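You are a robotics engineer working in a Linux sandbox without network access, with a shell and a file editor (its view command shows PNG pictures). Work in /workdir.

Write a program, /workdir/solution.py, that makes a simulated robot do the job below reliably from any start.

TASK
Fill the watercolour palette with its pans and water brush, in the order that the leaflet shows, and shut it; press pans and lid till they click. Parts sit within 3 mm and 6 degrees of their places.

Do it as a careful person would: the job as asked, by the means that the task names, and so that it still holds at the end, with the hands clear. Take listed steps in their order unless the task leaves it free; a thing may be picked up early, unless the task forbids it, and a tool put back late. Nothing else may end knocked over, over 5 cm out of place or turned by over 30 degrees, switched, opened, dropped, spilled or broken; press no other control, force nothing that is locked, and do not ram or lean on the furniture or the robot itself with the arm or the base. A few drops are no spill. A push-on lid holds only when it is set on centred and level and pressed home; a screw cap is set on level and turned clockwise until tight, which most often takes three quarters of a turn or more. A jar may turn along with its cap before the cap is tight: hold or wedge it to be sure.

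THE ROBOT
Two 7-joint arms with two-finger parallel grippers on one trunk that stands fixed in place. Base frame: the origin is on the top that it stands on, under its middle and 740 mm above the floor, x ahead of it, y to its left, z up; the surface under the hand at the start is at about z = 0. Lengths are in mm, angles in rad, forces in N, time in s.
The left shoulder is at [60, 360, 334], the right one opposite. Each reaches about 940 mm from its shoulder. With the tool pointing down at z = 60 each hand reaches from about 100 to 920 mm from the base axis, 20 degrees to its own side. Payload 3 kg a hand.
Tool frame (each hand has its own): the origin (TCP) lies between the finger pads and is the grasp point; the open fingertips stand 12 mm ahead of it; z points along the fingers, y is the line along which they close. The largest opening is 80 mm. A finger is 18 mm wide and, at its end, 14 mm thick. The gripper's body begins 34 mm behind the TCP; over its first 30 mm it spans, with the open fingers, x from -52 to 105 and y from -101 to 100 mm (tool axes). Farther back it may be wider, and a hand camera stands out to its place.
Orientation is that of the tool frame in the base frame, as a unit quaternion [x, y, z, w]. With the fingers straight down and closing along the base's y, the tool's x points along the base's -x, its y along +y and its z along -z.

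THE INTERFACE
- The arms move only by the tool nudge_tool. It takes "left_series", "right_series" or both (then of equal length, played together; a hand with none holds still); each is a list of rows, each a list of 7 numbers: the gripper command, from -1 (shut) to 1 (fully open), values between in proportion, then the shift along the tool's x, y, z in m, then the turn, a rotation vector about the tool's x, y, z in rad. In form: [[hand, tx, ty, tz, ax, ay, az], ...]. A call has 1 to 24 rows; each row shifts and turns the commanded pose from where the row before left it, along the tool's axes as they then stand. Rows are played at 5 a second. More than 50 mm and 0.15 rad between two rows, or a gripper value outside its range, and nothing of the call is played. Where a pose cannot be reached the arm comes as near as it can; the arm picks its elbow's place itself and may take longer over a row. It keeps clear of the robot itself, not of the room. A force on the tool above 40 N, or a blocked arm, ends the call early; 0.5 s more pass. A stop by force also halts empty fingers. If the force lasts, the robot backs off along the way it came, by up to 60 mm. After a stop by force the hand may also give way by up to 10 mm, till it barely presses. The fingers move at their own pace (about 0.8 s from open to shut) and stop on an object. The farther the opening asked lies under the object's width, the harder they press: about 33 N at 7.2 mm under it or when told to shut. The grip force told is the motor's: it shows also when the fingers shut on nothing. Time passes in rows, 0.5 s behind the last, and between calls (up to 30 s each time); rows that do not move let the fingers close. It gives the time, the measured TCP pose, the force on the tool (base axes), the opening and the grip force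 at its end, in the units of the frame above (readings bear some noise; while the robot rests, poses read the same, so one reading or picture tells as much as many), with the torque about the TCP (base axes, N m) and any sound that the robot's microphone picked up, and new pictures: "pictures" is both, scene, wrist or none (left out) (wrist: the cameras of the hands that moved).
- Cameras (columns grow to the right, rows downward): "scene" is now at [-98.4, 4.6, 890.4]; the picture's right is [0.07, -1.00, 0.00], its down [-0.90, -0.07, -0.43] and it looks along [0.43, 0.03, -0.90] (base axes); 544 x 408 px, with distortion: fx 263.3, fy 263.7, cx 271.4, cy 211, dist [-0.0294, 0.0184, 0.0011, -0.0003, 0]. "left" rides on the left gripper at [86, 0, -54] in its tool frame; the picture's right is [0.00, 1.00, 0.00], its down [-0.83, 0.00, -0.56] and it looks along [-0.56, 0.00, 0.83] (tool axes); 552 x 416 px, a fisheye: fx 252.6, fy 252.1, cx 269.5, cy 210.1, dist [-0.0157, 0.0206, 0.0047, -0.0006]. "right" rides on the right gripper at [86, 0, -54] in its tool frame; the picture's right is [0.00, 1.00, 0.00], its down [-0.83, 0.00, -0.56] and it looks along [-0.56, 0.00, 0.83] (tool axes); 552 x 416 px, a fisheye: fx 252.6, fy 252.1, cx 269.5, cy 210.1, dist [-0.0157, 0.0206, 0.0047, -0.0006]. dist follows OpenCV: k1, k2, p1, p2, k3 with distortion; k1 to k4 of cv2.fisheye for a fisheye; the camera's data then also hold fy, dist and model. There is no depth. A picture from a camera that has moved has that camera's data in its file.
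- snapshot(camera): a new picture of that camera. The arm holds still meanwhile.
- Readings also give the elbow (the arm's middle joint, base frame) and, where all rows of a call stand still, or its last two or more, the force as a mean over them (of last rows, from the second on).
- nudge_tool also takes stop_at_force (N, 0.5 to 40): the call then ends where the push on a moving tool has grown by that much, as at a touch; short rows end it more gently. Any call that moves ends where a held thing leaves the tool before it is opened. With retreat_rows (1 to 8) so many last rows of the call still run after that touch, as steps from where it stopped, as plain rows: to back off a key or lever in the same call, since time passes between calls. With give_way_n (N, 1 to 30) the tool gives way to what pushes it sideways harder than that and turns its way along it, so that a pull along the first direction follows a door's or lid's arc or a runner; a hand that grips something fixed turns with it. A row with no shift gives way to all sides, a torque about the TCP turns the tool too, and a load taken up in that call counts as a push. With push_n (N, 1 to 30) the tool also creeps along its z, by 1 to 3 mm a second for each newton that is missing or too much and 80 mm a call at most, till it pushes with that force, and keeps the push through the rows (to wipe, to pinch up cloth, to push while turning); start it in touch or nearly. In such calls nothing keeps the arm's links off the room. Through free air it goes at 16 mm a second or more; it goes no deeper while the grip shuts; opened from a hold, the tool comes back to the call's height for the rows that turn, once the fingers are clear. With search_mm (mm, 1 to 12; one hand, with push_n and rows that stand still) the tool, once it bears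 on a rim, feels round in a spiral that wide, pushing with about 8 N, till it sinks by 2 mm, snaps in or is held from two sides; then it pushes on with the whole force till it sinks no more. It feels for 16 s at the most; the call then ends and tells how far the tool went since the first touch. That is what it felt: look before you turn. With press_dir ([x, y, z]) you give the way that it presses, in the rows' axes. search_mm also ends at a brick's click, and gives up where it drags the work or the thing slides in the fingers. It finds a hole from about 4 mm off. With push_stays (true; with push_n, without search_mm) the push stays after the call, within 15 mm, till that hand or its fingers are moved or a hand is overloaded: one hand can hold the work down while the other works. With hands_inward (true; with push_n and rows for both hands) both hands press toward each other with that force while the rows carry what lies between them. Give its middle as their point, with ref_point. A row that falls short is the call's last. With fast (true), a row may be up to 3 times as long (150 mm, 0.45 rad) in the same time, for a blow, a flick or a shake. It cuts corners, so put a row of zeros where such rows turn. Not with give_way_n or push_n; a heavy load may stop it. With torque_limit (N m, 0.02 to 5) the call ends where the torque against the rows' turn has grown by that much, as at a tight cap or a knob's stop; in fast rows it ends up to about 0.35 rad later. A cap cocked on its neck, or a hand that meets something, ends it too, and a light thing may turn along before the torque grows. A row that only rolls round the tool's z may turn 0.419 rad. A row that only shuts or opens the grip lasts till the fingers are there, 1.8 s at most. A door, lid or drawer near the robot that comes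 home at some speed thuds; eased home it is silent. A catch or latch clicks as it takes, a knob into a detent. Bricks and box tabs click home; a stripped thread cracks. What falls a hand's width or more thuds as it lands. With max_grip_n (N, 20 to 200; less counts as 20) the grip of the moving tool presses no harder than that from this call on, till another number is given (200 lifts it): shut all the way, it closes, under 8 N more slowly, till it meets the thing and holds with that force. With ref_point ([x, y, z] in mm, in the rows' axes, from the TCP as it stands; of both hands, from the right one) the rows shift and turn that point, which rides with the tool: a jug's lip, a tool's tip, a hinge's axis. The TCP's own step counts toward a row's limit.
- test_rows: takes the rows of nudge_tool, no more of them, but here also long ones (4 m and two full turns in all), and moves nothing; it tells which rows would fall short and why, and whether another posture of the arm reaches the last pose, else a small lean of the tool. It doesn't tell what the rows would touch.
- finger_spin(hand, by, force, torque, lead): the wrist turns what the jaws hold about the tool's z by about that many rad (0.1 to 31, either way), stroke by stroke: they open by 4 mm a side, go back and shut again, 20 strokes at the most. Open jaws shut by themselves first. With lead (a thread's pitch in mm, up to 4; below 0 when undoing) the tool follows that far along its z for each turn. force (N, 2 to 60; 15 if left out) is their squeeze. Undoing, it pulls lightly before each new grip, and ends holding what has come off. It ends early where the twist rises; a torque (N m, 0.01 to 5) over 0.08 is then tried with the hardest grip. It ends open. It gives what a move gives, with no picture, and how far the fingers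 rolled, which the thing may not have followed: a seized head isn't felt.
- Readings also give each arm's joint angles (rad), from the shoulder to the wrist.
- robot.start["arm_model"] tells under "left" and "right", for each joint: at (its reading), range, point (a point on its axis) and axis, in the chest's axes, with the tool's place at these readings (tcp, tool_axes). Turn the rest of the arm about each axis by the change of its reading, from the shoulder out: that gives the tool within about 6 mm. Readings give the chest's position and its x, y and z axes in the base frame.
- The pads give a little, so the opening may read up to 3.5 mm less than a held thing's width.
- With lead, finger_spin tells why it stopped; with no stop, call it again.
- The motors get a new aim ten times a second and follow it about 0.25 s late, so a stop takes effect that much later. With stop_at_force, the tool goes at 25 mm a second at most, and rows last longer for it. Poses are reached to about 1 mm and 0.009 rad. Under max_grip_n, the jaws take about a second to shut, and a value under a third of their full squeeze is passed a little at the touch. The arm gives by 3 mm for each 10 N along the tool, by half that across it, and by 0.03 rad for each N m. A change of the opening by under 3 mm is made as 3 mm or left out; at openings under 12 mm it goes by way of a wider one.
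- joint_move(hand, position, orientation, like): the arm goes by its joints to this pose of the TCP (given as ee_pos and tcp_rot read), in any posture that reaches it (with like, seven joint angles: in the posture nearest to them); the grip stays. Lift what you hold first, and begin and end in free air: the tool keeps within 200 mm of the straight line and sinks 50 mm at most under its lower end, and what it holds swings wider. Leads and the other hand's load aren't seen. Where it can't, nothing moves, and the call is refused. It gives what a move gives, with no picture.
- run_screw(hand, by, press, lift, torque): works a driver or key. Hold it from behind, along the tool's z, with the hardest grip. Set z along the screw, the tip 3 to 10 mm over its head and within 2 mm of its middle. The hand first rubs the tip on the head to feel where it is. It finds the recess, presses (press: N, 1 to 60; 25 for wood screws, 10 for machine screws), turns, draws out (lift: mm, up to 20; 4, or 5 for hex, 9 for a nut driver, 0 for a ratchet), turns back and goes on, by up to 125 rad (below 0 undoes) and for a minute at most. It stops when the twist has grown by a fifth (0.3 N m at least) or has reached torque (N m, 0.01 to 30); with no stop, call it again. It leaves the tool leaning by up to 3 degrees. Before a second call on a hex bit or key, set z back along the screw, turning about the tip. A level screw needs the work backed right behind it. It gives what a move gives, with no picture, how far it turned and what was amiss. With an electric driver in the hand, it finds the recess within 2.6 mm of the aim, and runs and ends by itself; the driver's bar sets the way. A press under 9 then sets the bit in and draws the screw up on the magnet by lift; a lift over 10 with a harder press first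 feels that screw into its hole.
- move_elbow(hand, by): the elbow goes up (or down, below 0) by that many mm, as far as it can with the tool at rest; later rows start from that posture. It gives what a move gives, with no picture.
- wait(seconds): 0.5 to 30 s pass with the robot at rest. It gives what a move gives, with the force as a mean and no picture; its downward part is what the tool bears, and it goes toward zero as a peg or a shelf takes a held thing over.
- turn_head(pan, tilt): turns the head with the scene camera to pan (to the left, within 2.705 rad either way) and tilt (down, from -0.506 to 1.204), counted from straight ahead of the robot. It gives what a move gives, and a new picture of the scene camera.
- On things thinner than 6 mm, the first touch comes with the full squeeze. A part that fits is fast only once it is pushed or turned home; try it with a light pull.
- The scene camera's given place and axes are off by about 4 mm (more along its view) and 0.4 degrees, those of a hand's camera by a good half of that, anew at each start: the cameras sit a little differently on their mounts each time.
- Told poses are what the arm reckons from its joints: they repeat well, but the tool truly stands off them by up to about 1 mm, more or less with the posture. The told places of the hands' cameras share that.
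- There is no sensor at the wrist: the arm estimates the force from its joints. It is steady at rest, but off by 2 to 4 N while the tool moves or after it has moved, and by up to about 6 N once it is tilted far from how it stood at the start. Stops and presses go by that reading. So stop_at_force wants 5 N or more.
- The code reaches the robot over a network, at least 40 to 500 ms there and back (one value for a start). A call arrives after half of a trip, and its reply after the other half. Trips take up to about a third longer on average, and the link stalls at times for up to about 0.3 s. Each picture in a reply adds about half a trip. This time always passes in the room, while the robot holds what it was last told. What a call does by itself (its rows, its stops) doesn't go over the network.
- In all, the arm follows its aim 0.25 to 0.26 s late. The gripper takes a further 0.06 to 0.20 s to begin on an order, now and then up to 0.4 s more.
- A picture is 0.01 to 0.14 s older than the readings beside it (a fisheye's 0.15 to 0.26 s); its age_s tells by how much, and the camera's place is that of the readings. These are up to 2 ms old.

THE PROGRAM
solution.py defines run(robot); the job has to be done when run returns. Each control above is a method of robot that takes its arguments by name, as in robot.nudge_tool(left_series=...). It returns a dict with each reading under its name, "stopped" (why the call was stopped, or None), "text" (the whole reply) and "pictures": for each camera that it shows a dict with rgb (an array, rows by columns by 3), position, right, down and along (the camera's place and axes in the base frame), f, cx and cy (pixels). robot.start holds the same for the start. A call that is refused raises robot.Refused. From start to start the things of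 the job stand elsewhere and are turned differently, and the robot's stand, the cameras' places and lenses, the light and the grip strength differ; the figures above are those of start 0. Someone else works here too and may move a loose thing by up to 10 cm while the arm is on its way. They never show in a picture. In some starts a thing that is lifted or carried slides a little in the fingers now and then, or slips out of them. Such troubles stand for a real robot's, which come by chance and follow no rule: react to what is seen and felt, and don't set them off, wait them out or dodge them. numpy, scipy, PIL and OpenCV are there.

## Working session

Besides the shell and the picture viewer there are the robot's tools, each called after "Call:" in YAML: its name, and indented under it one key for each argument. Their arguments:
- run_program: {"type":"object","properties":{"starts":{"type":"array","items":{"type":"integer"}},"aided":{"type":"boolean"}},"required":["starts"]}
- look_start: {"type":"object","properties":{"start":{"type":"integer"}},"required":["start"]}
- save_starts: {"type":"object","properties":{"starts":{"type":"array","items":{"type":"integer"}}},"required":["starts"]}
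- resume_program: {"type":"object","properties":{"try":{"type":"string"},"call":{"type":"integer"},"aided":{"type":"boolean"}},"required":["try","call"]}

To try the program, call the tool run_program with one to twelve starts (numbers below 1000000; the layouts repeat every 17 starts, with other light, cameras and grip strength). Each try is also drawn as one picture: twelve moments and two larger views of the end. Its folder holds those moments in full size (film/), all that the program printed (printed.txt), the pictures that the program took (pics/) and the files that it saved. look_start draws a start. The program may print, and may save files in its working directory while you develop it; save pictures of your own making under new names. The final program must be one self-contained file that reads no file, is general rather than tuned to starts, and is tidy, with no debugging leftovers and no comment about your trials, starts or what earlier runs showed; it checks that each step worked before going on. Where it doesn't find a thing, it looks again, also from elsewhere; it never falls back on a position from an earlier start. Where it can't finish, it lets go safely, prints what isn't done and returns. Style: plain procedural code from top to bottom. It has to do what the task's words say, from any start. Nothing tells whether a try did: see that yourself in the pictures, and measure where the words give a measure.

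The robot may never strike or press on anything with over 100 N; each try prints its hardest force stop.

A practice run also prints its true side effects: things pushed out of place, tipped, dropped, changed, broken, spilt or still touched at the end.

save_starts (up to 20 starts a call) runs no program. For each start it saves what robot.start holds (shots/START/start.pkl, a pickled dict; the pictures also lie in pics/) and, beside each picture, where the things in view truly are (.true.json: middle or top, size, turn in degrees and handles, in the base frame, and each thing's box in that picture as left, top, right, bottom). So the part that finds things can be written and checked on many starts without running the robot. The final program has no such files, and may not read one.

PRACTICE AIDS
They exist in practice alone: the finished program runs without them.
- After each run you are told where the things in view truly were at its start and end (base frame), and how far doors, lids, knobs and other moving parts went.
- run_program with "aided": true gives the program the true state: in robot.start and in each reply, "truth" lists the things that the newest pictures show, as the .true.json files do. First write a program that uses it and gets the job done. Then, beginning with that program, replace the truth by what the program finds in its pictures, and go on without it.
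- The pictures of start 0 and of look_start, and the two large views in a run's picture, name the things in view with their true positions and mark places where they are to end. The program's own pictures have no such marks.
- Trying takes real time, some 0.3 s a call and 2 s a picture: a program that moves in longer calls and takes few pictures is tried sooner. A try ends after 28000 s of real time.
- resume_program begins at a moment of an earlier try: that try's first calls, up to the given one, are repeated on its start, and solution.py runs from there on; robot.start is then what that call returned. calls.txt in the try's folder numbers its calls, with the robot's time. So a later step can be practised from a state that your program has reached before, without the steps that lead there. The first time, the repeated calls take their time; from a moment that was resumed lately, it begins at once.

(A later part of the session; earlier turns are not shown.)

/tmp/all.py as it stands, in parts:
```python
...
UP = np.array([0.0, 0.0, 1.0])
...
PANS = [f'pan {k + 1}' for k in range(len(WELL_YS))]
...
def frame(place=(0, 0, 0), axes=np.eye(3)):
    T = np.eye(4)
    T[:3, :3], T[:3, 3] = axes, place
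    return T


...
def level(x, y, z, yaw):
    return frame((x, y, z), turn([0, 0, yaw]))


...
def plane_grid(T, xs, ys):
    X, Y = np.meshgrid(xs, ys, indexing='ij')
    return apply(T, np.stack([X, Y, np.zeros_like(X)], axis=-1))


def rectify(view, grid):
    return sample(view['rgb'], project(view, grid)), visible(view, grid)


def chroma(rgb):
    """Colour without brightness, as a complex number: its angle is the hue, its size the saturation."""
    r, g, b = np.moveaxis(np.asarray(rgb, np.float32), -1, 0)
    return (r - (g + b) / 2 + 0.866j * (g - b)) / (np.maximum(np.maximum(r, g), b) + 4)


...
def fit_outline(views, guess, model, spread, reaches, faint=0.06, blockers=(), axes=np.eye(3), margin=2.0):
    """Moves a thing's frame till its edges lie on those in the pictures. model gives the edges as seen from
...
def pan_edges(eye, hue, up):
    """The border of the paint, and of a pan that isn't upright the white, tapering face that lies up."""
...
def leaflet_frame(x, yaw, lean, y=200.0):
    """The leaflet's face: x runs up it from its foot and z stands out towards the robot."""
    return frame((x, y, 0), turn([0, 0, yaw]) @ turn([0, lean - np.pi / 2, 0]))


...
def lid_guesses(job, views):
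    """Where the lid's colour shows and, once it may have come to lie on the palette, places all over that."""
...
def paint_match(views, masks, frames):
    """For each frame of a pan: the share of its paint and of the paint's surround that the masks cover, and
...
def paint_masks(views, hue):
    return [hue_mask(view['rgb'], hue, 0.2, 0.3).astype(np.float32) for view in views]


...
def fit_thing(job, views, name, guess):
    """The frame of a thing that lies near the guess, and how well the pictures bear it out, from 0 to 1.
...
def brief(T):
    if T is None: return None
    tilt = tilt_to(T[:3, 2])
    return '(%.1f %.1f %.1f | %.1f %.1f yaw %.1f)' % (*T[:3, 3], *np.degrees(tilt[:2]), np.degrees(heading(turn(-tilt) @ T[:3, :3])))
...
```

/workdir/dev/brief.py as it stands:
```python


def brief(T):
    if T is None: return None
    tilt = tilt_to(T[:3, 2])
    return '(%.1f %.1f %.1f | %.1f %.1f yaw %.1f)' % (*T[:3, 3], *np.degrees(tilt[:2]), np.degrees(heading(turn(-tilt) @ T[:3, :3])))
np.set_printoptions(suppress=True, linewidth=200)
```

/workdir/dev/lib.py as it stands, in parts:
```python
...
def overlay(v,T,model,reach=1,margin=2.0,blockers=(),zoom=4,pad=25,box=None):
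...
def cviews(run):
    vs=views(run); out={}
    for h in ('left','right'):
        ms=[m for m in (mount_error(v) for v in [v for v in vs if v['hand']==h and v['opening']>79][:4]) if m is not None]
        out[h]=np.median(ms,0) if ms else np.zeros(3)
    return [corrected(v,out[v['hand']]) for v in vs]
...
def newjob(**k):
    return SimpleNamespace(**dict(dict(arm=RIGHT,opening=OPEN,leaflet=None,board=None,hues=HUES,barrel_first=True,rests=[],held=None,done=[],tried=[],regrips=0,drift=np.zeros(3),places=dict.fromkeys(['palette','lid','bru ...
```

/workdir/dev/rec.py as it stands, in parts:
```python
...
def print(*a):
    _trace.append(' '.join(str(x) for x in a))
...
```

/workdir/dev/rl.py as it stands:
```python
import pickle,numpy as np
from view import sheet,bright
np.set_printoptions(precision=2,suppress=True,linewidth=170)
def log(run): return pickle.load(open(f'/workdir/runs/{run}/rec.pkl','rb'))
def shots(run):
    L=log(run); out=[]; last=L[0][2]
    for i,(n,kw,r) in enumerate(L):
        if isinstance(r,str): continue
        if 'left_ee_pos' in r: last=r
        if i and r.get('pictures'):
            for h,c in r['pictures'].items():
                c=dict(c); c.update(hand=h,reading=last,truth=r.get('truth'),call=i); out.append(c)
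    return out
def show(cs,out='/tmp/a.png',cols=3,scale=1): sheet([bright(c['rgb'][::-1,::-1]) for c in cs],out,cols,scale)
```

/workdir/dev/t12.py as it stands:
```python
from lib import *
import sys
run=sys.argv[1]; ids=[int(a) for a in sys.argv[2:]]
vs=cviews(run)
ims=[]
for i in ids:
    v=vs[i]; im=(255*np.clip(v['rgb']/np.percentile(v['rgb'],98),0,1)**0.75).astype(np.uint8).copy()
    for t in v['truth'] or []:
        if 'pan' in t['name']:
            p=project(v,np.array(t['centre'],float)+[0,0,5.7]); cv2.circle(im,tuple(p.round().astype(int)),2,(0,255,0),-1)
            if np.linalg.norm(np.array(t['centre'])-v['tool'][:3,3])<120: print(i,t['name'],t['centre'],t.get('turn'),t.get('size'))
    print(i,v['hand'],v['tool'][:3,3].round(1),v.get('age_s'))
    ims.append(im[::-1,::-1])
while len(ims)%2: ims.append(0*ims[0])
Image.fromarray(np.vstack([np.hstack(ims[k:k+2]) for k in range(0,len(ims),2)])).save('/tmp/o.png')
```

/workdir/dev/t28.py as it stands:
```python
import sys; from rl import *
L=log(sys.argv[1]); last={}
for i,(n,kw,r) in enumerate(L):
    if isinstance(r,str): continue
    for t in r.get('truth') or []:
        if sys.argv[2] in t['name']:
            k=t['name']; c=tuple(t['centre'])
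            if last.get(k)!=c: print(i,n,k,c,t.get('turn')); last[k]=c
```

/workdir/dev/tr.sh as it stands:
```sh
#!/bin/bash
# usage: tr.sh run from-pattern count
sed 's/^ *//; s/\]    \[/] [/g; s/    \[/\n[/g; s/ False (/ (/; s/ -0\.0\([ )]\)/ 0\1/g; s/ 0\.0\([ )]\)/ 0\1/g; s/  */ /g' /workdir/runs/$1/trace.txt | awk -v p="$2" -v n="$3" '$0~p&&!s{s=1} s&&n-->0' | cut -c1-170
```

View /tmp/o.png

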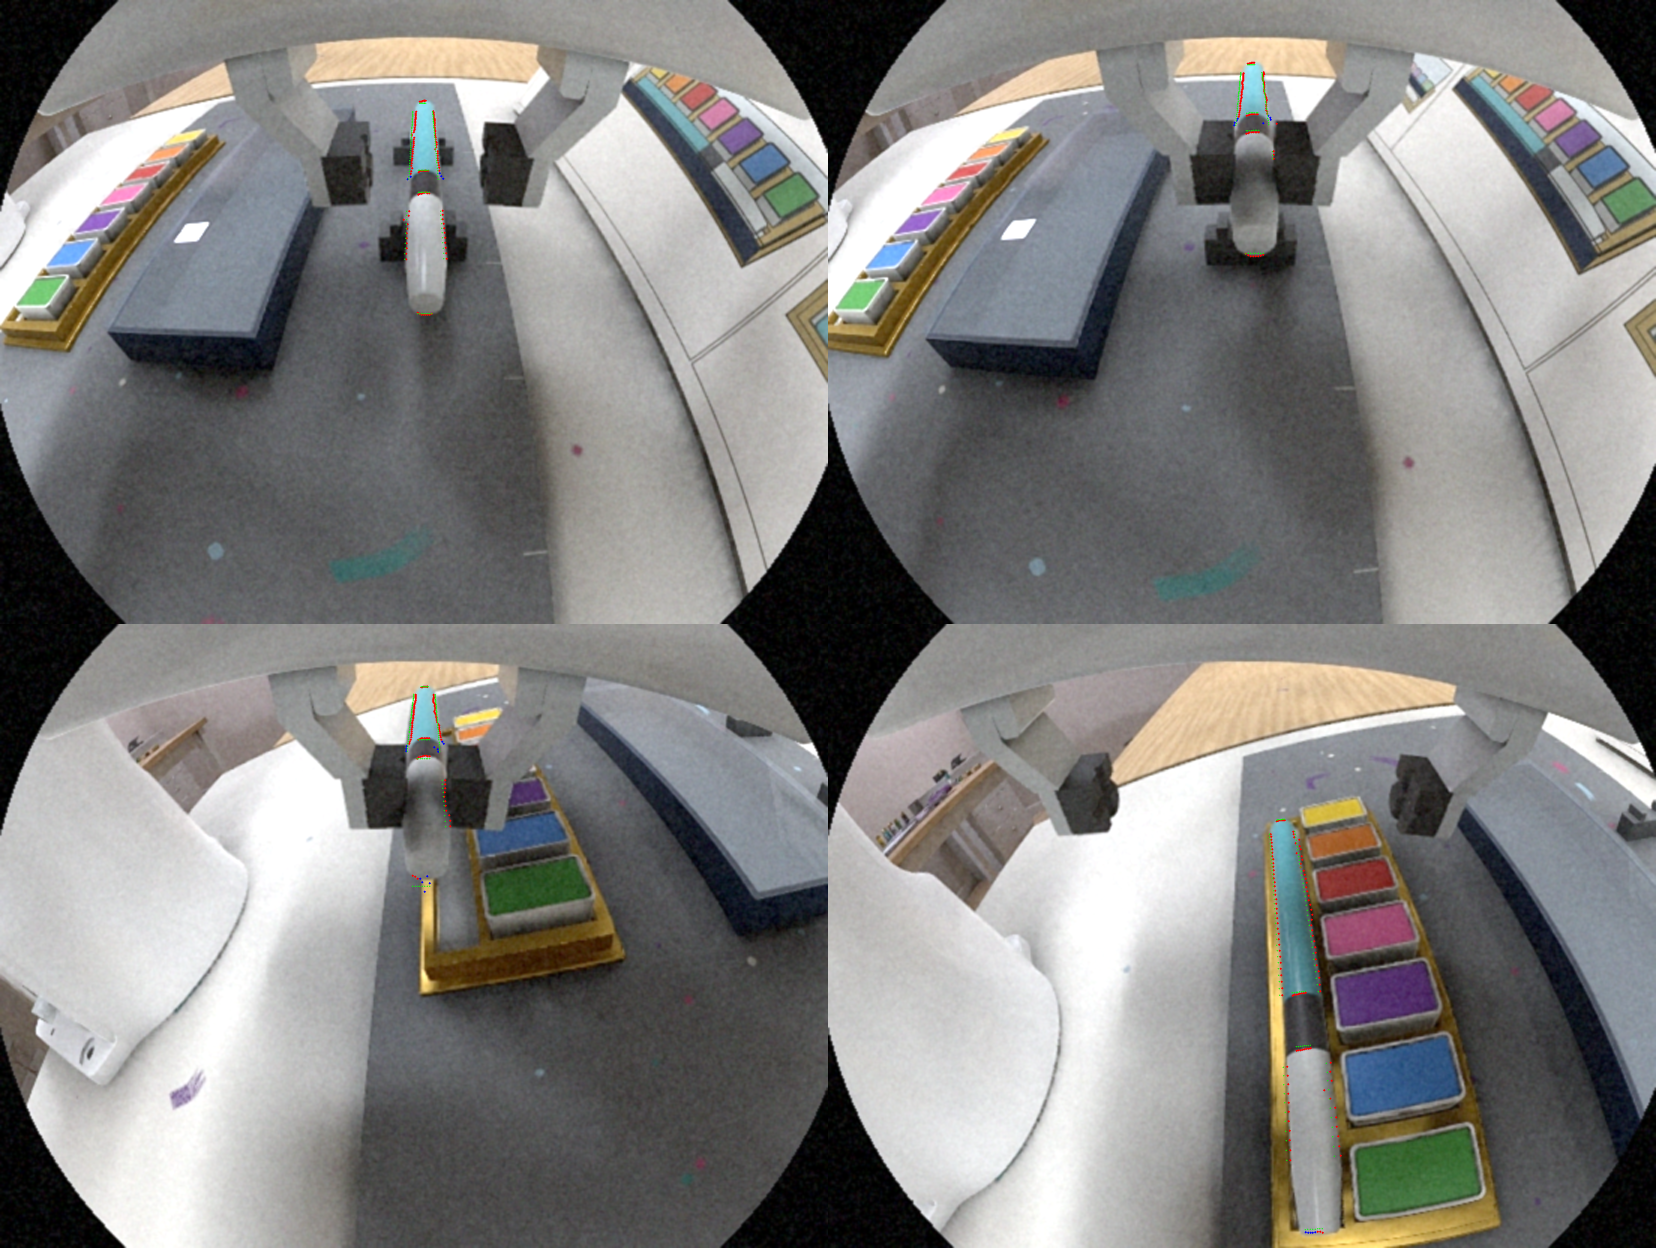

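```bash
cd /workdir/dev && ./tr.sh 027_start109 'DONE pan 1' 34; echo ....; ./tr.sh 027_start109 'DONE pan 5' 48
```

```text
DONE pan 1 126.4
plan pan 2 left 5.27 [325.32 479.93 20.96 -0.05 0.12 0.41] 45 None
[pic 18 call 105] refit pan 2 1.0 (326.1 479.8 12.0 | 0 0 yaw -66.4)
[pic 19 call 108] refit pan 2 1.0 (326.1 479.8 12.1 | 0 0 yaw -66.5)
held pan 2 29.2 True (-0.0 2.2 9.1 | 172.5 0 yaw 90.0)
down pan 2 [358.31 227.86 22.12 0.13 0. -1.57]
pan 2: stopped in row 1 (left hand): the force on the tool changed by as much as was asked; the commanded pose now lies on the row's line, as far along as the tool got; l
down pan 2 [358.31 227.86 22.12 0.13 0. -1.57]
down pan 2 [358.31 227.86 22.12 0.13 0. -1.57] [pic 20 call 131] [pic 21 call 135] [pic 22 call 139] refit palette 0.68 (258.5 289.8 10.8 | -0.1 0.2 yaw 0.2)
refit lid 0.18 False None
refit brush 0.88 (434.5 291.2 23.9 | 0.1 0 yaw 0.3)
refit pan 2 0 False None
refit pan 3 0.84 (451.9 54.0 10.4 | 17.7 2.8 yaw -114.3)
refit pan 4 0.92 (206.4 432.3 9.9 | 1.6 -31.8 yaw 94.3)
refit pan 5 0.97 (222.9 113.0 12.0 | 0 0.0 yaw 28.3)
refit pan 6 0.87 (354.5 530.6 9.6 | -14.7 2.5 yaw 81.8)
refit pan 7 0.98 (345.5 116.6 12.0 | 0 0.0 yaw 51.6)
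lookout right [438.2 290.2 127.9 0. -0. 3.1] 79.0 True
[pic 23 call 144] refit lid 0 False None
refit pan 2 0 False None
bare 0.19 (442.5 500.8 15.5 | -90.0 0.8 yaw 179.5)
lookout right [379. 65. 127.7 0. -0. 1.6] 45.4 True
[pic 24 call 148] refit lid 0 False None
refit pan 2 0 True (355.9 261.5 12.0 | 0 0 yaw -1.1)
plan pan 2 right 2.24 [355.97 263.46 24.07 -0.13 0. 1.55] 45 [267.73 341.65 29.2 -0.13 -0. 1.57] [pic 25 call 154] refit pan 2 0 False None
[pic 26 call 161] [pic 27 call 165] [pic 28 call 169] refit palette 0.65 (258.2 289.9 10.7 | -0.1 0.2 yaw 0.1)
refit lid 0 False None
refit brush 0.8 (434.7 291.0 23.8 | 0.1 0 yaw 0.5)
refit pan 2 0 False None
refit pan 3 0.85 (451.9 54.0 10.4 | 17.0 3.2 yaw -114.4)
refit pan 4 0.91 (206.2 432.3 10.0 | 2.1 -31.2 yaw 94.4)
refit pan 5 0.99 (222.9 112.9 12.0 | 0 0.0 yaw 28.1)
refit pan 6 0.87 (354.5 530.5 9.7 | -14.5 2.7 yaw 83.0)
refit pan 7 0.97 (345.6 116.6 11.9 | 0 0.0 yaw 51.2)
....
DONE pan 5 518.4
plan pan 6 left 4.12 [354.9 532.54 17.42 -0.25 0.05 1.45] 34 None
[pic 68 call 422] refit pan 6 0.92 (358.1 531.4 9.9 | -15.5 -1.2 yaw 80.7)
[pic 69 call 425] refit pan 6 0.92 (357.9 531.4 10.3 | -15.3 -0.6 yaw 80.7)
held pan 6 18.4 (0.0 0 7.6 | -91.9 154.7 yaw 61.6)
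down pan 6 [258.77 109.7 20.59 0. -0. 0. ] [pic 70 call 437] refit pan 6 0.94 (260.5 109.0 12.0 | 0 0.0 yaw 0.4)
plan pan 6 right 1.26 [260.45 110.97 25.87 -0.52 -0. 1.58] 45 [268.17 243.41 31.21 -0.52 -0. 1.57] [pic 71 call 446] refit pan 6 1.0 (260.2 108.8 12.0 | 0 0 yaw 0.4)
[pic 72 call 449] refit pan 6 1.0 (260.2 108.9 12.0 | 0 0 yaw 0.1)
held pan 6 29.2 True (-0.0 1.9 14.5 | 150.0 0 yaw 90.0)
[pic 73 call 454] grip pan 6 1.0 40 (0.0 1.0 0 | 0.1 0 yaw 0)
[pic 74 call 458] grip pan 6 1.0 40 (0.0 -0.1 0 | 0.1 0 yaw 0)
refit palette 0.7 (260.0 291.2 10.6 | 0.1 0 yaw 0.1)
[pic 75 call 461] grip pan 6 0.95 38 (0.0 0.1 0 | 0.1 0 yaw 0)
refit palette 0.63 (260.1 291.3 10.6 | 0.1 0 yaw 0.3)
sink (0, 0, 0) [-0.103 0.405 1.21 -0.003 0. -0.001] [0.7, 0.1, -0.2] press [268.0, 241.3, 33.3] [ 1.1 0.4 -0.2] False
press [268.1, 241.5, 33.0] [ 1.1 -0.6 1.8] False
press [268.1, 241.3, 32.9] [ 0.4 -0.2 4.3] False
press [268.2, 241.4, 32.9] [ 0. -0.8 6.6] False
press [268.2, 241.5, 32.8] [-0.2 -1.8 9.2] False
press [268.2, 241.7, 32.5] [ 1. -2.5 13.4] False
press [267.9, 241.9, 31.8] [-2.2 -3.7 16.4] True
[pic 76 call 479] refit palette 0.64 (260.2 291.3 10.6 | 0 0.1 yaw 0.3)
refit pan 6 0.94 (267.8 240.1 21.6 | 0 -0.0 yaw 0.6)
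plan pan 6 right 1.75 [267.8 242.14 35.51 -0.52 -0.01 1.58] 45 [268.26 243.37 31.47 -0.52 -0. 1.58] [pic 77 call 485] refit pan 6 0.81 (267.7 239.2 21.6 | 0 -0.0 yaw 0.2)
[pic 78 call 488] refit pan 6 0.83 (268.0 240.7 21.6 | 0 0 yaw 0.8)
held pan 6 28.8 True (0.0 2.4 14.1 | 150.1 0 yaw 90.0)
[pic 79 call 493] grip pan 6 1.0 40 (-0.0 -1.0 0 | -0.1 0 yaw 0)
[pic 80 call 497] grip pan 6 1.0 40 (-0.0 0 -0.0 | -0.1 0 yaw 0)
refit palette 0.66 (259.8 291.4 10.6 | 0.1 0 yaw 0)
[pic 81 call 500] grip pan 6 1.0 40 (-0.0 0 0 | -0.1 0 yaw 0)
refit palette 0.65 (260.0 291.2 10.7 | 0.1 0 yaw 0.1)
sink (0, 0, 0) [ 0.106 -1.009 4.203 -0.003 0.006 -0.001] [-0.8, -8.3, 15.2] [pic 82 call 506] grip pan 6 1.0 40 (0.0 0.7 -0.2 | 6.9 0 yaw 0)
refit palette 0.66 (259.7 291.4 10.4 | 0.1 0 yaw 0.2)
sink (0, 0, 0) [-0.326 0.035 3.108 -0.005 0.003 0.005] [0.1, -3.0, 5.1] [pic 83 call 512] grip pan 6 1.0 40 (-0.0 0.5 0.7 | 6.9 0 yaw 0)
refit palette 0.71 (260.1 292.1 10.0 | 0.1 0 yaw 0)
sink (0, 1, 0) [ 0.129 -0.041 3.842 -0.005 0.007 -0.001] [-1.0, -4.1, 7.0] [pic 84 call 518] grip pan 6 1.0 40 (-0.0 0.4 0.2 | 2.9 0 yaw 0)
refit palette 0.72 (259.9 292.6 9.5 | 0.1 0 yaw 0)
pan 6: pan 6 did not sink into its well; looking again
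down pan 6 [258.69 134.97 25.45 -0.79 0. 1.57] [pic 85 call 528] refit pan 6 0.94 (259.3 129.6 12.0 | 0 0 yaw 0.1)
[pic 86 call 537] [pic 87 call 541] [pic 88 call 545] refit palette 0.64 (258.4 291.1 11.0 | -0.1 0.1 yaw 0)
refit lid 0.68 (358.1 290.3 14.9 | 0.2 -0.2 yaw 0.3)
refit brush 0.89 (434.6 291.4 23.7 | 0.1 0 yaw 0.1)
refit pan 6 0 True (258.5 128.6 11.8 | 0 0 yaw 0.2)
refit pan 7 0.96 (345.8 117.0 12.0 | 0 0.0 yaw 51.4)
plan pan 6 right 2.24 [258.5 130.62 25.7 -0.52 -0. 1.57] 45 [267.68 244.31 31.9 -0.52 0. 1.57] [pic 89 call 551] refit pan 6 1.0 (259.4 129.4 12.0 | 0 -0.0 yaw 0.3)
[pic 90 call 554] refit pan 6 1.0 (259.3 129.1 11.9 | 0 0 yaw 0.6)
held pan 6 29.2 True (0.0 1.9 14.4 | 149.8 0 yaw 90.0)
[pic 91 call 559] grip pan 6 1.0 40 (0.0 -0.6 0 | 0 0 yaw 0)
```

```bash
cd /workdir/dev && ./tr.sh 027_start111 'DONE pan 2' 24; echo ....; ./tr.sh 027_start111 'DONE pan 6' 16; echo ....; ./tr.sh 027_start114 'DONE pan 1' 13; echo ....; ./tr.sh 027_start118 'DONE pan 6' 30
```

```text
DONE pan 2 241.3
plan pan 3 right 1.35 [279.21 78.85 26.14 -0.31 -0.42 2.51] 45 [268.91 267.36 32.04 -0.52 0. 1.57] [pic 35 call 211] refit pan 3 1.0 (281.2 80.5 12.1 | 0 0.0 yaw 54.0)
[pic 36 call 214] refit pan 3 1.0 (281.1 80.5 12.2 | 0 0.0 yaw 53.7)
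held pan 3 28.8 True (0.0 2.0 14.1 | 150.1 0 yaw 90.0)
[pic 37 call 219] grip pan 3 0.98 39 (0.0 0.2 0 | 0 0 yaw 0)
[pic 38 call 223] grip pan 3 1.0 40 (0.0 0 0.0 | 0 0 yaw 0)
refit palette 0.8 (261.2 240.7 11.0 | 0.3 0.1 yaw 0.1)
[pic 39 call 226] grip pan 3 1.0 40 (0.0 -0.9 0 | 0.1 0 yaw 0)
refit palette 0.74 (261.1 240.4 11.0 | 0.3 -0.1 yaw 0.1)
sink (0, 0, 0) [ 0.145 -0.519 3.722 -0.003 -0.002 0. ] [-2.2, -1.8, 6.7] [pic 40 call 232] grip pan 3 1.0 40 (-0.0 -0.1 0.2 | 0 0 yaw 0)
refit palette 0.74 (261.1 240.8 11.0 | 0.3 -0.1 yaw 0.2)
sink (0, 0, 0) [ 0.267 -0.444 3.899 -0.003 -0.002 -0.002] [-0.8, -5.2, 8.8] [pic 41 call 238] grip pan 3 1.0 40 (0.0 0.1 -0.1 | 0 0 yaw 0)
refit palette 0.73 (261.1 241.4 11.1 | 0.3 -0.1 yaw 0.2)
sink (0, 1, 0) [-0.125 1.065 6.492 0.005 0.003 -0.005] [-4.6, -2.2, 15.1] [pic 42 call 244] grip pan 3 1.0 40 (0.0 1.0 -2.3 | 0.1 0 yaw 0)
refit palette 0.76 (261.1 241.2 10.9 | 0.3 -0.1 yaw 0.1)
sink (0, -1, 0) [ 0.265 0.595 1.615 0.003 0.001 -0. ] [-2.3, 2.5, 2.3] press [269.0, 267.6, 36.2] [-2.5 0.8 5.6] False
press [268.9, 267.6, 36.1] [-1.5 1. 7.5] False
press [268.8, 267.6, 36.1] [-2.4 1.5 9. ] False
press [268.9, 267.6, 35.9] [-3.3 -0.6 14.2] False
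press [268.7, 267.6, 35.1] [-2.9 0.1 14.4] True
[pic 43 call 260] refit palette 0.73 (261.5 241.3 11.5 | 0.4 0.1 yaw 0.2)
refit pan 3 1.0 (269.2 266.2 19.0 | 0 0.0 yaw 0.7)
sits pan 3 (-0.0 0 0.3 | -0.4 -0.1 yaw 0.6)
DONE pan 3 295.6
....
DONE pan 6 482.1
plan pan 7 right 1.23 [379.67 102.67 26.05 -0.49 0.19 1.19] 45 [268.91 169.25 32.6 -0.52 -0. 1.57] [pic 68 call 425] refit pan 7 1.0 (379.2 103.6 12.1 | 0 0 yaw 158.6)
[pic 69 call 428] refit pan 7 1.0 (379.4 103.5 12.1 | 0 0 yaw 158.5)
held pan 7 28.8 True (0.0 -1.4 13.4 | -150.1 0 yaw -90.0)
[pic 70 call 433] grip pan 7 1.0 40 (0.0 0.2 0 | 0 0 yaw 0)
[pic 71 call 437] grip pan 7 1.0 40 (0.0 0.6 0 | 0 -0.0 yaw 0)
refit palette 0.68 (260.8 242.5 11.2 | 0.1 0 yaw 0.3)
[pic 72 call 440] grip pan 7 1.0 40 (-0.0 0 0 | 0 0 yaw 0)
refit palette 0.7 (260.7 242.7 11.2 | 0.1 0 yaw 0.3)
sink (0, 0, 0) [-0.118 0.607 5.348 -0.002 -0.003 0.004] [-2.9, -2.8, 12.9] [pic 73 call 446] grip pan 7 1.0 40 (-0.0 -0.5 -1.2 | 0 0 yaw 0)
refit palette 0.68 (260.6 242.8 10.8 | 0.1 0 yaw 0.2)
sink (0, 0, 0) [-0.637 0.069 1.798 -0.006 -0.006 -0.001] [-1.9, 1.1, 2.9] press [267.9, 169.3, 34.5] [-2. -0.3 5.7] False
press [267.9, 169.4, 34.4] [-2.5 -1.8 8.8] False
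press [268.0, 169.4, 34.4] [-3.4 -0.9 10.6] False
press [268.1, 169.5, 34.3] [-3.8 -1.9 13.4] False
press [268.5, 169.1, 33.1] [-2.4 -2. 16.3] True
....
DONE pan 1 83.9
plan pan 2 right 1.24 [423.27 326.57 26.18 0.4 -0.34 4. ] 45 [268.14 242.81 32.28 -0.52 0. 1.57] [pic 11 call 67] refit pan 2 1.0 (425.0 329.7 12.3 | 0 0 yaw -41.0)
[pic 12 call 70] refit pan 2 0.98 (425.2 329.5 12.4 | 0 0 yaw -41.2)
held pan 2 29.1 True (-0.0 -2.3 13.8 | -149.8 0 yaw -90.0)
[pic 13 call 75] grip pan 2 1.0 40 (0.0 0.2 0 | -0.1 0 yaw 0)
[pic 14 call 79] grip pan 2 1.0 40 (-0.0 1.7 -2.8 | 0.1 0 yaw 0)
refit palette 0.81 (260.4 190.5 11.2 | 0.1 0 yaw 0)
[pic 15 call 82] grip pan 2 1.0 40 (0.0 -0.1 0 | -0.1 0 yaw 0)
refit palette 0.82 (260.4 190.9 11.3 | 0.1 0 yaw 0)
sink (0, 0, 0) [-0.011 0.869 6.257 -0.006 -0.002 0.004] [0.0, -4.8, 12.1] [pic 16 call 88] grip pan 2 1.0 40 (-0.0 -0.7 -2.0 | -0.1 0 yaw 0)
refit palette 0.8 (260.3 190.9 11.0 | 0 -0.1 yaw 0)
pan 2: pan 2 did not sink into its well; looking again
down pan 2 [258.59 32.45 31.63 -0.52 -0. 1.57] [pic 17 call 98] refit pan 2 1.0 (258.5 29.2 12.3 | 0 0 yaw 179.9)
....
DONE pan 6 450.2
plan pan 7 left 3.72 [393.68 419.02 25.99 0.52 0.01 -1.55] 45 [269.11 214.91 33.1 0.52 0. -1.57] [pic 58 call 372] refit pan 7 1.0 (394.9 422.7 12.2 | 0 -0.0 yaw 1.1)
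[pic 59 call 375] refit pan 7 1.0 (394.9 422.6 12.3 | 0 0 yaw 1.7)
held pan 7 29.0 True (0.0 -2.0 13.4 | -149.8 0 yaw -90.0)
[pic 60 call 380] grip pan 7 1.0 40 (0.0 -0.1 0 | 0 -0.0 yaw 0)
[pic 61 call 384] grip pan 7 1.0 40 (0.0 0 0 | -0.1 0 yaw 0)
refit palette 0.76 (261.3 292.5 11.9 | -0.1 0 yaw 0.2)
[pic 62 call 387] grip pan 7 1.0 40 (0.0 0 0 | 0 -0.0 yaw 0)
refit palette 0.76 (261.4 292.5 11.5 | 0 -0.3 yaw 0.2)
sink (0, 0, 0) [ 0.195 -0.396 1.529 0. -0.006 -0.003] [0.3, 1.1, 4.5] press [268.5, 215.2, 32.4] [ 0.7 3.4 11.1] False
press [268.4, 215.3, 31.3] [ 0.4 3.3 15.4] True
[pic 63 call 404] refit palette 0.71 (261.6 291.7 12.5 | 0 0.0 yaw 0.4)
refit pan 7 0.94 (270.0 217.5 19.9 | 0 0 yaw 0)
sits pan 7 (0.1 0.7 0.5 | 0 -0.0 yaw -0.4)
fingertips -0.39096948489795125
press [269.6, 215.2, 40.6] [ 0.7 -1.5 6. ] False
press [269.5, 215.3, 40.6] [ 1.5 -1.5 7.9] False
press [269.5, 215.2, 40.5] [ 0.6 -0.9 9.8] False
press [269.5, 215.4, 40.4] [-0.1 -3.2 15. ] False
press [269.1, 215.1, 39.4] [ 1.3 -3.6 13.8] True
DONE pan 7 515.3
plan brush right 0.72 [434.65 279.28 32.85 0. -0.17 1.57] 30 [244.7 281.61 37.79 0. 0. 1.58] [pic 64 call 420] refit brush 0.79 (436.3 289.7 24.8 | 0 0.0 yaw 0.2)
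[pic 65 call 423] refit brush 0.73 (436.4 289.8 24.9 | 0 0.0 yaw 0.1)
held brush 10.8 True (-0.0 -10.5 8.8 | 179.8 0 yaw 90.0)
[pic 66 call 428] grip brush 0.63 67 (0.0 -0.1 -1.3 | -2.6 0 yaw 0.1)
[pic 67 call 432] grip brush 0.63 67 (-0.2 -0.6 -0.4 | -1.7 0 yaw 0)
refit palette 0.76 (261.5 291.3 11.5 | 0.1 0.1 yaw 0.4)
[pic 68 call 435] grip brush 0.69 73 (0.2 0.2 0.2 | 0.8 0 yaw 0)
refit palette 0.76 (261.3 291.4 12.2 | 0 0.1 yaw 0.3)
[pic 69 call 438] grip brush 0.75 80 (-0.0 -0.1 0 | -0.3 0 yaw 0)
```

```bash
cd /workdir/dev && python t28.py 027_start109 lid | head -5; python - <<'E'
from lib import *
L=log('027_start109'); last=None
for i in range(468,492):
    n,kw,r=L[i]
    if isinstance(r,str): continue
    s=[tuple(t['centre']) for t in r.get('truth') or [] if 'pan' in t['name'] and abs(t['centre'][1]-241)<8]
    print(i,n,s,[w for w in r['text'].split('\n') if 'heard' in w], r.get('right_ee_pos'))
vs=cviews('027_start109'); v=vs[76]
job=newjob(done=list(PANS[:5]),board=level(340,290,3,0)); job.places={'palette':level(260.2,291.3,10.6,0.005),'lid':None,'brush':None}
ims=[]
for z in (17.6,18.1,19,21.6):
    T,sh,h=fit_outline([v],level(268,241.3,z,0),lambda eye:pan_edges(eye,job.hues['pan 6'],UP),[3,3,0.2,.003,.003,.2],(2.5,1.5,1,1))
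    print(brief(T),sh,h,paint_match([v],paint_masks([v],job.hues['pan 6']),[T]))
    ims.append(overlay(v,T,lambda eye:pan_edges(eye,job.hues['pan 6'],UP),zoom=4,box=(480,400)))
Image.fromarray(np.vstack([np.hstack(ims[:2]),np.hstack(ims[2:])])).save('/tmp/o.png')
E
```

```text
0 start palette lid (360.0, 290.0, 16.0) None
576 nudge_tool palette lid (360.0, 291.0, 16.0) None
666 nudge_tool palette lid (361.0, 291.0, 16.0) None
667 nudge_tool palette lid (361.0, 290.0, 52.0) None
671 nudge_tool palette lid (258.0, 292.0, 52.0) None
468 nudge_tool [(269.0, 240.0, 19.0)] [] [268.1, 241.3, 32.9]
469 nudge_tool [(269.0, 240.0, 19.0)] [] [268.2, 241.4, 32.9]
470 nudge_tool [(269.0, 240.0, 19.0)] [] [268.2, 241.5, 32.8]
471 nudge_tool [(269.0, 241.0, 19.0)] [] [268.2, 241.7, 32.5]
472 nudge_tool [(268.0, 241.0, 18.0)] ['heard: snap'] [267.9, 241.9, 31.8]
473 nudge_tool [(269.0, 241.0, 18.0)] [] [268.0, 241.9, 31.8]
474 nudge_tool [(269.0, 241.0, 18.0)] [] [267.9, 241.9, 31.7]
475 nudge_tool [(269.0, 241.0, 18.0)] [] [267.9, 240.0, 69.9]
476 test_rows [(269.0, 241.0, 18.0)] [] None
477 nudge_tool [(269.0, 241.0, 18.0)] [] [267.8, 241.8, 66.3]
478 wait [(269.0, 241.0, 18.0)] [] [267.8, 241.8, 66.4]
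479 snapshot [(269.0, 241.0, 18.0)] [] None
480 test_rows [(269.0, 241.0, 18.0)] [] None
481 test_rows [(269.0, 241.0, 18.0)] [] None
482 test_rows [(269.0, 241.0, 18.0)] [] None
483 nudge_tool [(269.0, 241.0, 18.0)] [] [267.3, 272.6, 91.3]
484 wait [(269.0, 241.0, 18.0)] [] [267.3, 272.6, 91.5]
485 snapshot [(269.0, 241.0, 18.0)] [] None
486 nudge_tool [(269.0, 241.0, 18.0)] [] [267.9, 253.0, 58.3]
487 wait [(269.0, 241.0, 18.0)] [] [267.8, 252.9, 58.0]
488 snapshot [(269.0, 241.0, 18.0)] [] None
489 nudge_tool [(269.0, 241.0, 18.0)] [] [267.7, 241.8, 36.3]
490 nudge_tool [(268.0, 241.0, 18.0)] [] [267.8, 241.9, 36.4]
491 nudge_tool [(268.0, 240.0, 42.0)] ['heard: pop'] [267.6, 241.3, 60.2]
(267.8 241.4 17.7 | 0.0 0.0 yaw 0.9) 0.7708333333333334 37 (array([1.]), array([0.]), array([1402.91]))
(267.6 241.2 18.1 | 0.0 0.0 yaw 0.8) 0.8333333333333334 40 (array([1.]), array([0.]), array([1413.54]))
(267.7 241.0 19.0 | 0.0 0.0 yaw 1.0) 0.8958333333333334 43 (array([1.]), array([0.]), array([1432.47]))
(267.8 240.2 21.6 | -0.0 -0.0 yaw 0.6) 1.0 48 (array([1.]), array([0.]), array([1490.09]))
```

View /tmp/o.png

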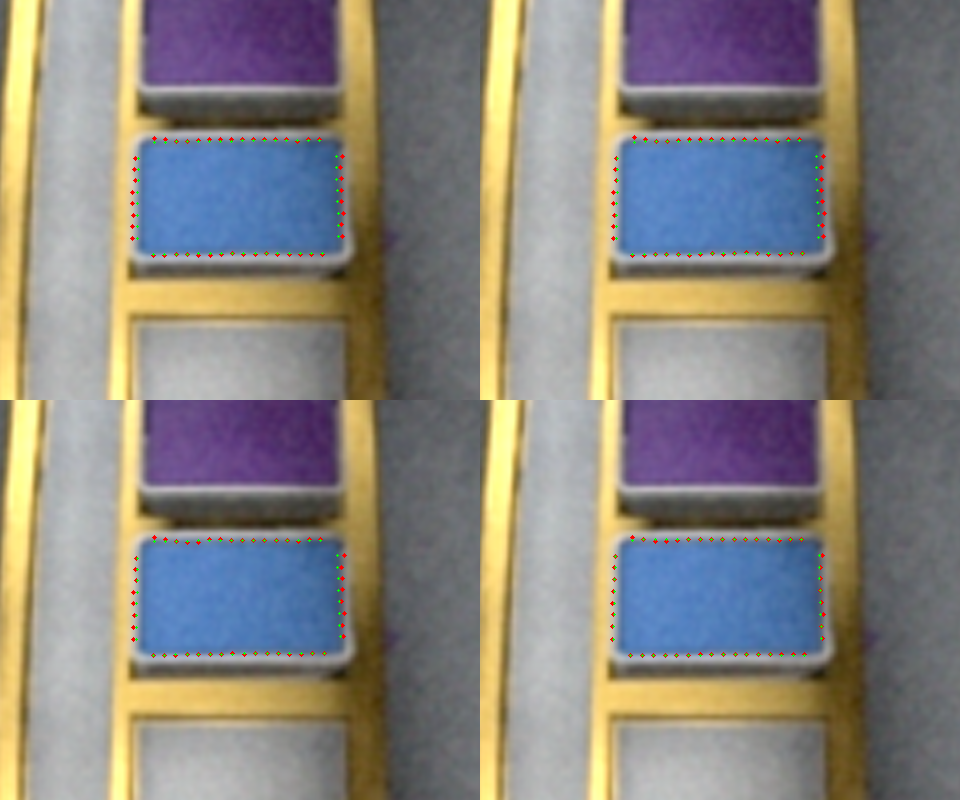

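```bash
cd /workdir/dev && ./tr.sh 027_start109 'mount' 28; grep -n 'refit lid' ../runs/027_start109/trace.txt | sed 's/.*refit lid/lid/' | head -30; python t12.py 027_start109 1 2 3 4
```

```text
mount right [-2.00433915 0.50299571 -0.96844744] 0 0
[pic 1 call 11] [pic 2 call 15] [pic 3 call 19] [pic 4 call 23] [pic 5 call 27]
leaflet 5 (525.1 200.0 0 | 3.4 -67.6 yaw 2.9) [ 50. 24. 1. -27. -93. -145. 120.] True
refit palette 0 True (258.3 290.1 10.8 | -0.1 0.2 yaw 0.3)
refit lid 0 False None
refit brush 0 True (434.7 291.2 24.1 | 0.1 0 yaw 0.4)
refit pan 1 0 True (418.4 135.7 11.9 | 0 0 yaw 76.2)
refit pan 2 0 True (323.5 479.1 11.9 | 0 0 yaw -66.4)
refit pan 3 0 True (451.9 54.0 10.4 | 17.5 2.4 yaw -113.3)
refit pan 4 0 True (206.9 432.7 10.0 | -0.8 -27.7 yaw 93.8)
refit pan 5 0 True (223.1 113.0 12.0 | 0 0.0 yaw 28.4)
refit pan 6 0 True (354.6 530.5 9.7 | -14.7 2.7 yaw 81.0)
refit pan 7 0 True (345.6 116.5 12.0 | 0 0.0 yaw 51.9)
lookout right [438.2 290.2 127.9 0. -0. 3.1] 35.7 True
[pic 6 call 32] refit lid 0 False None
lookout right [319.3 -10.2 127.6 0. -0. 2.4] 21.0 True
[pic 7 call 36] refit lid 0 False None
lookout right [138.7 139.1 127.9 0. -0. 0. ] 19.3 True
[pic 8 call 40] refit lid 0 False None
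[pic 9 call 46]
mount left [ 0.16299965 0.27933748 -1.82545683] 0 0
lookout left [317.1 589.8 128.4 0. -0. -2.4] 15.0 True
[pic 10 call 50] refit lid 0 False None
lookout left [438.7 140.2 127.7 0. -0. -3.1] 10.7 True
[pic 11 call 54] refit lid 0 True (425.2 558.7 28.0 | 3.5 0.2 yaw -90.0)
plan pan 1 right 2.71 [418.39 135.68 22.92 -0. 0. 2.9 ] 45 [265.71 365.17 28.73 -0. 0. 1.58] [pic 12 call 65] refit pan 1 1.0 (420.2 135.4 12.0 | 0 -0.0 yaw 76.1)
[pic 13 call 68] refit pan 1 1.0 (420.2 135.4 11.9 | 0 -0.1 yaw 76.1)
held pan 1 29.2 True (-0.0 0.5 11.0 | -179.8 0 yaw 90.0)
lid 0 False None
lid 0 False None
lid 0 False None
lid 0 False None
lid 0 False None
lid 0 True (425.2 558.7 28.0 | 3.5 0.2 yaw -90.0)
lid 0.18 False None
lid 0 False None
lid 0 False None
lid 0 False None
lid 0 False None
lid 0 False None
lid 0 False None
lid 0 False None
lid 0 False None
lid 0 False None
lid 0 False None
lid 0 True (361.4 290.1 15.9 | 0.3 0.4 yaw 0.7)
lid 0.68 False (358.1 290.3 14.9 | 0.2 -0.2 yaw 0.3)
lid 0.73 False (359.5 290.8 14.2 | -0.3 0.0 yaw 0.3)
lid 0.62 False (359.5 290.9 14.1 | -0.1 -0.0 yaw 0.3)
lid 0.67 False (258.9 289.0 17.8 | -0.1 -0.0 yaw 0.4)
1 right [301.4   1.1 219.7] 0.218
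2 right [301.  170.5 219.3] 0.198
3 right [300.2 340.2 219.7] 0.217
4 right [350.2 170.9 179.7] 0.211
```

View /tmp/o.png

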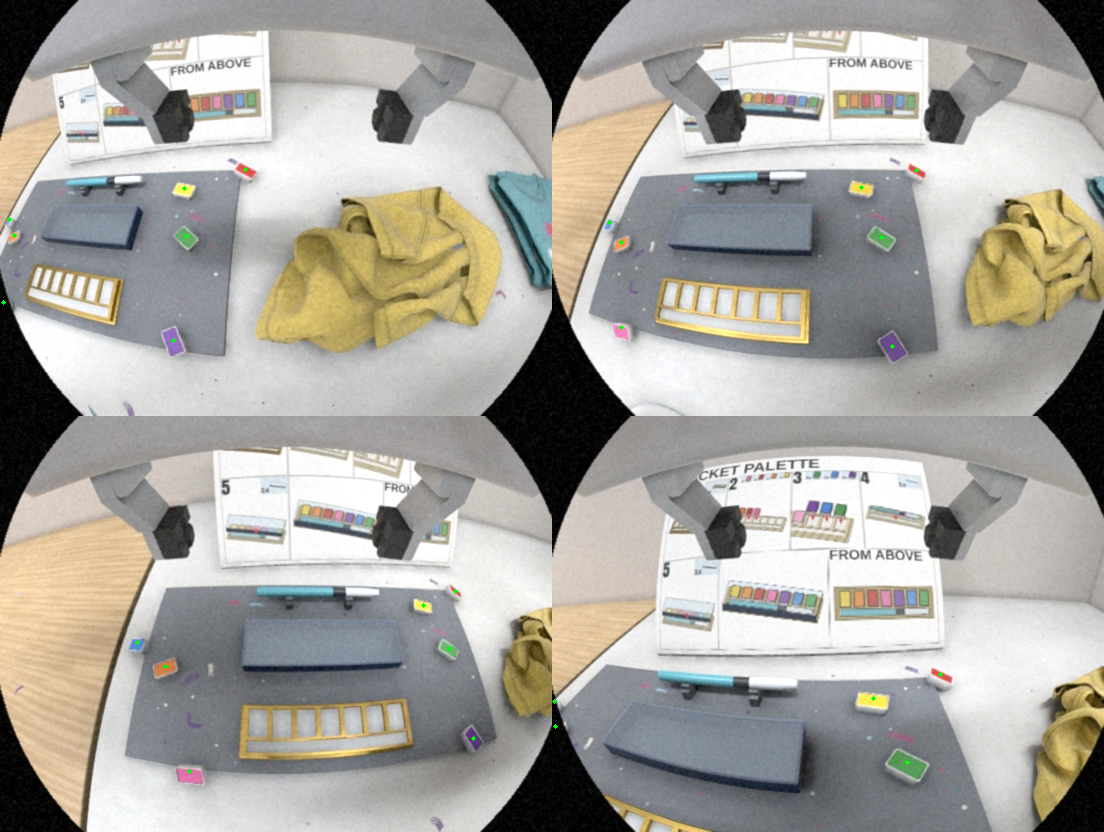

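```bash
cd /workdir/dev && cat > t32.py <<'E'
from lib import *
vs=cviews('027_start109')
job=newjob(board=level(340,290,3,0),leaflet=leaflet_frame(525,0.05,0.39)); job.places['palette']=level(258.3,290,11,0)
for ids in ([1,2,3],[2,3,6]):
    V=[vs[i] for i in ids]
    for g in lid_guesses(job,V):
        T,m=fit_thing(job,V,'lid',g); print(ids,brief(g),brief(T),round(m,2))
    T,m=fit_thing(job,V,'lid',level(360,290,16,0)); print('truth',brief(T),m)
def slate(rgb):
    c = chroma(cv2.GaussianBlur(rgb, (0, 0), 1)) * np.exp(2.5j)
    return np.clip(c.real - np.abs(c.imag), 0, 0.25) * 4
grid=plane_grid(frame((0,0,20)),np.arange(500,180,-1.),np.arange(560,20,-1.))
ims=[]
for i in (2,3):
    rgb,seen=rectify(vs[i],grid); ims.append(np.hstack([rgb.clip(0,255),np.repeat(slate(rgb)[...,None],3,2)*255]))
    for nm,(r,c) in dict(lid=(135,270),wall=(172,270),board=(135,120)).items():
        p=rgb[r-2:r+3,c-10:c+10].mean((0,1)); ch=chroma(p); print(nm,p,abs(ch),np.angle(ch))
Image.fromarray(np.vstack(ims).astype(np.uint8)).save('/tmp/o.png')
E
python t32.py
```

```text
[1, 2, 3] (320.0 286.0 16.0 | -0.0 0.0 yaw 2.0) (318.3 290.0 12.4 | 0.3 -7.4 yaw 0.3) 0.4
[1, 2, 3] (320.0 286.0 26.0 | -0.0 0.0 yaw 2.0) (315.3 287.4 26.0 | 0.0 0.0 yaw 0.2) 0.25
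[1, 2, 3] (322.0 290.0 16.0 | 0.0 0.0 yaw -2.0) (318.0 289.8 15.7 | 0.1 0.0 yaw 0.2) 0.28
[1, 2, 3] (322.0 290.0 26.0 | 0.0 0.0 yaw -2.0) (318.7 289.3 25.7 | 0.0 0.0 yaw -2.6) 0.12
[1, 2, 3] (336.0 296.0 16.0 | 0.0 0.0 yaw -14.0) (334.5 294.0 16.3 | 0.1 -0.0 yaw -15.9) 0.14
[1, 2, 3] (336.0 296.0 26.0 | 0.0 0.0 yaw -14.0) (335.7 294.4 25.9 | 0.1 -0.0 yaw -13.8) 0.13
truth (357.9 289.9 14.9 | 0.1 -0.2 yaw 0.4) 0.6469968387776607
[2, 3, 6] (342.0 290.0 16.0 | -0.0 0.0 yaw 2.0) (342.6 289.8 14.4 | -0.0 -0.1 yaw -0.0) 0.3
[2, 3, 6] (342.0 290.0 26.0 | -0.0 0.0 yaw 2.0) (343.5 288.1 25.6 | 0.0 -0.0 yaw 2.8) 0.15
[2, 3, 6] (384.0 356.0 16.0 | 0.0 0.0 yaw -90.0) (377.9 353.8 17.2 | -0.0 0.0 yaw -88.7) 0.2
[2, 3, 6] (384.0 356.0 26.0 | 0.0 0.0 yaw -90.0) (379.6 354.6 24.3 | 0.0 -0.2 yaw -90.4) 0.22
[2, 3, 6] (384.0 354.0 16.0 | -0.0 0.0 yaw 86.0) (377.8 352.4 16.9 | 0.0 0.0 yaw 87.3) 0.19
[2, 3, 6] (384.0 354.0 26.0 | -0.0 0.0 yaw 86.0) (379.6 353.7 24.3 | -0.0 -0.2 yaw 89.1) 0.22
truth (358.8 290.0 14.1 | -0.0 -0.1 yaw 0.3) 0.7557603686635944
lid [59.01 65.35 72.34] 0.15121365 -2.5900586
wall [17.33 22.15 30.07] 0.32705724 -2.4787235
board [61.83 64.13 67.82] 0.0729593 -2.48542
lid [61.96 68.33 75.88] 0.15111351 -2.5687594
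wall [10.7  14.06 21.58] 0.37736028 -2.401223
board [49.61 51.41 53.03] 0.05194034 -2.6474078
```

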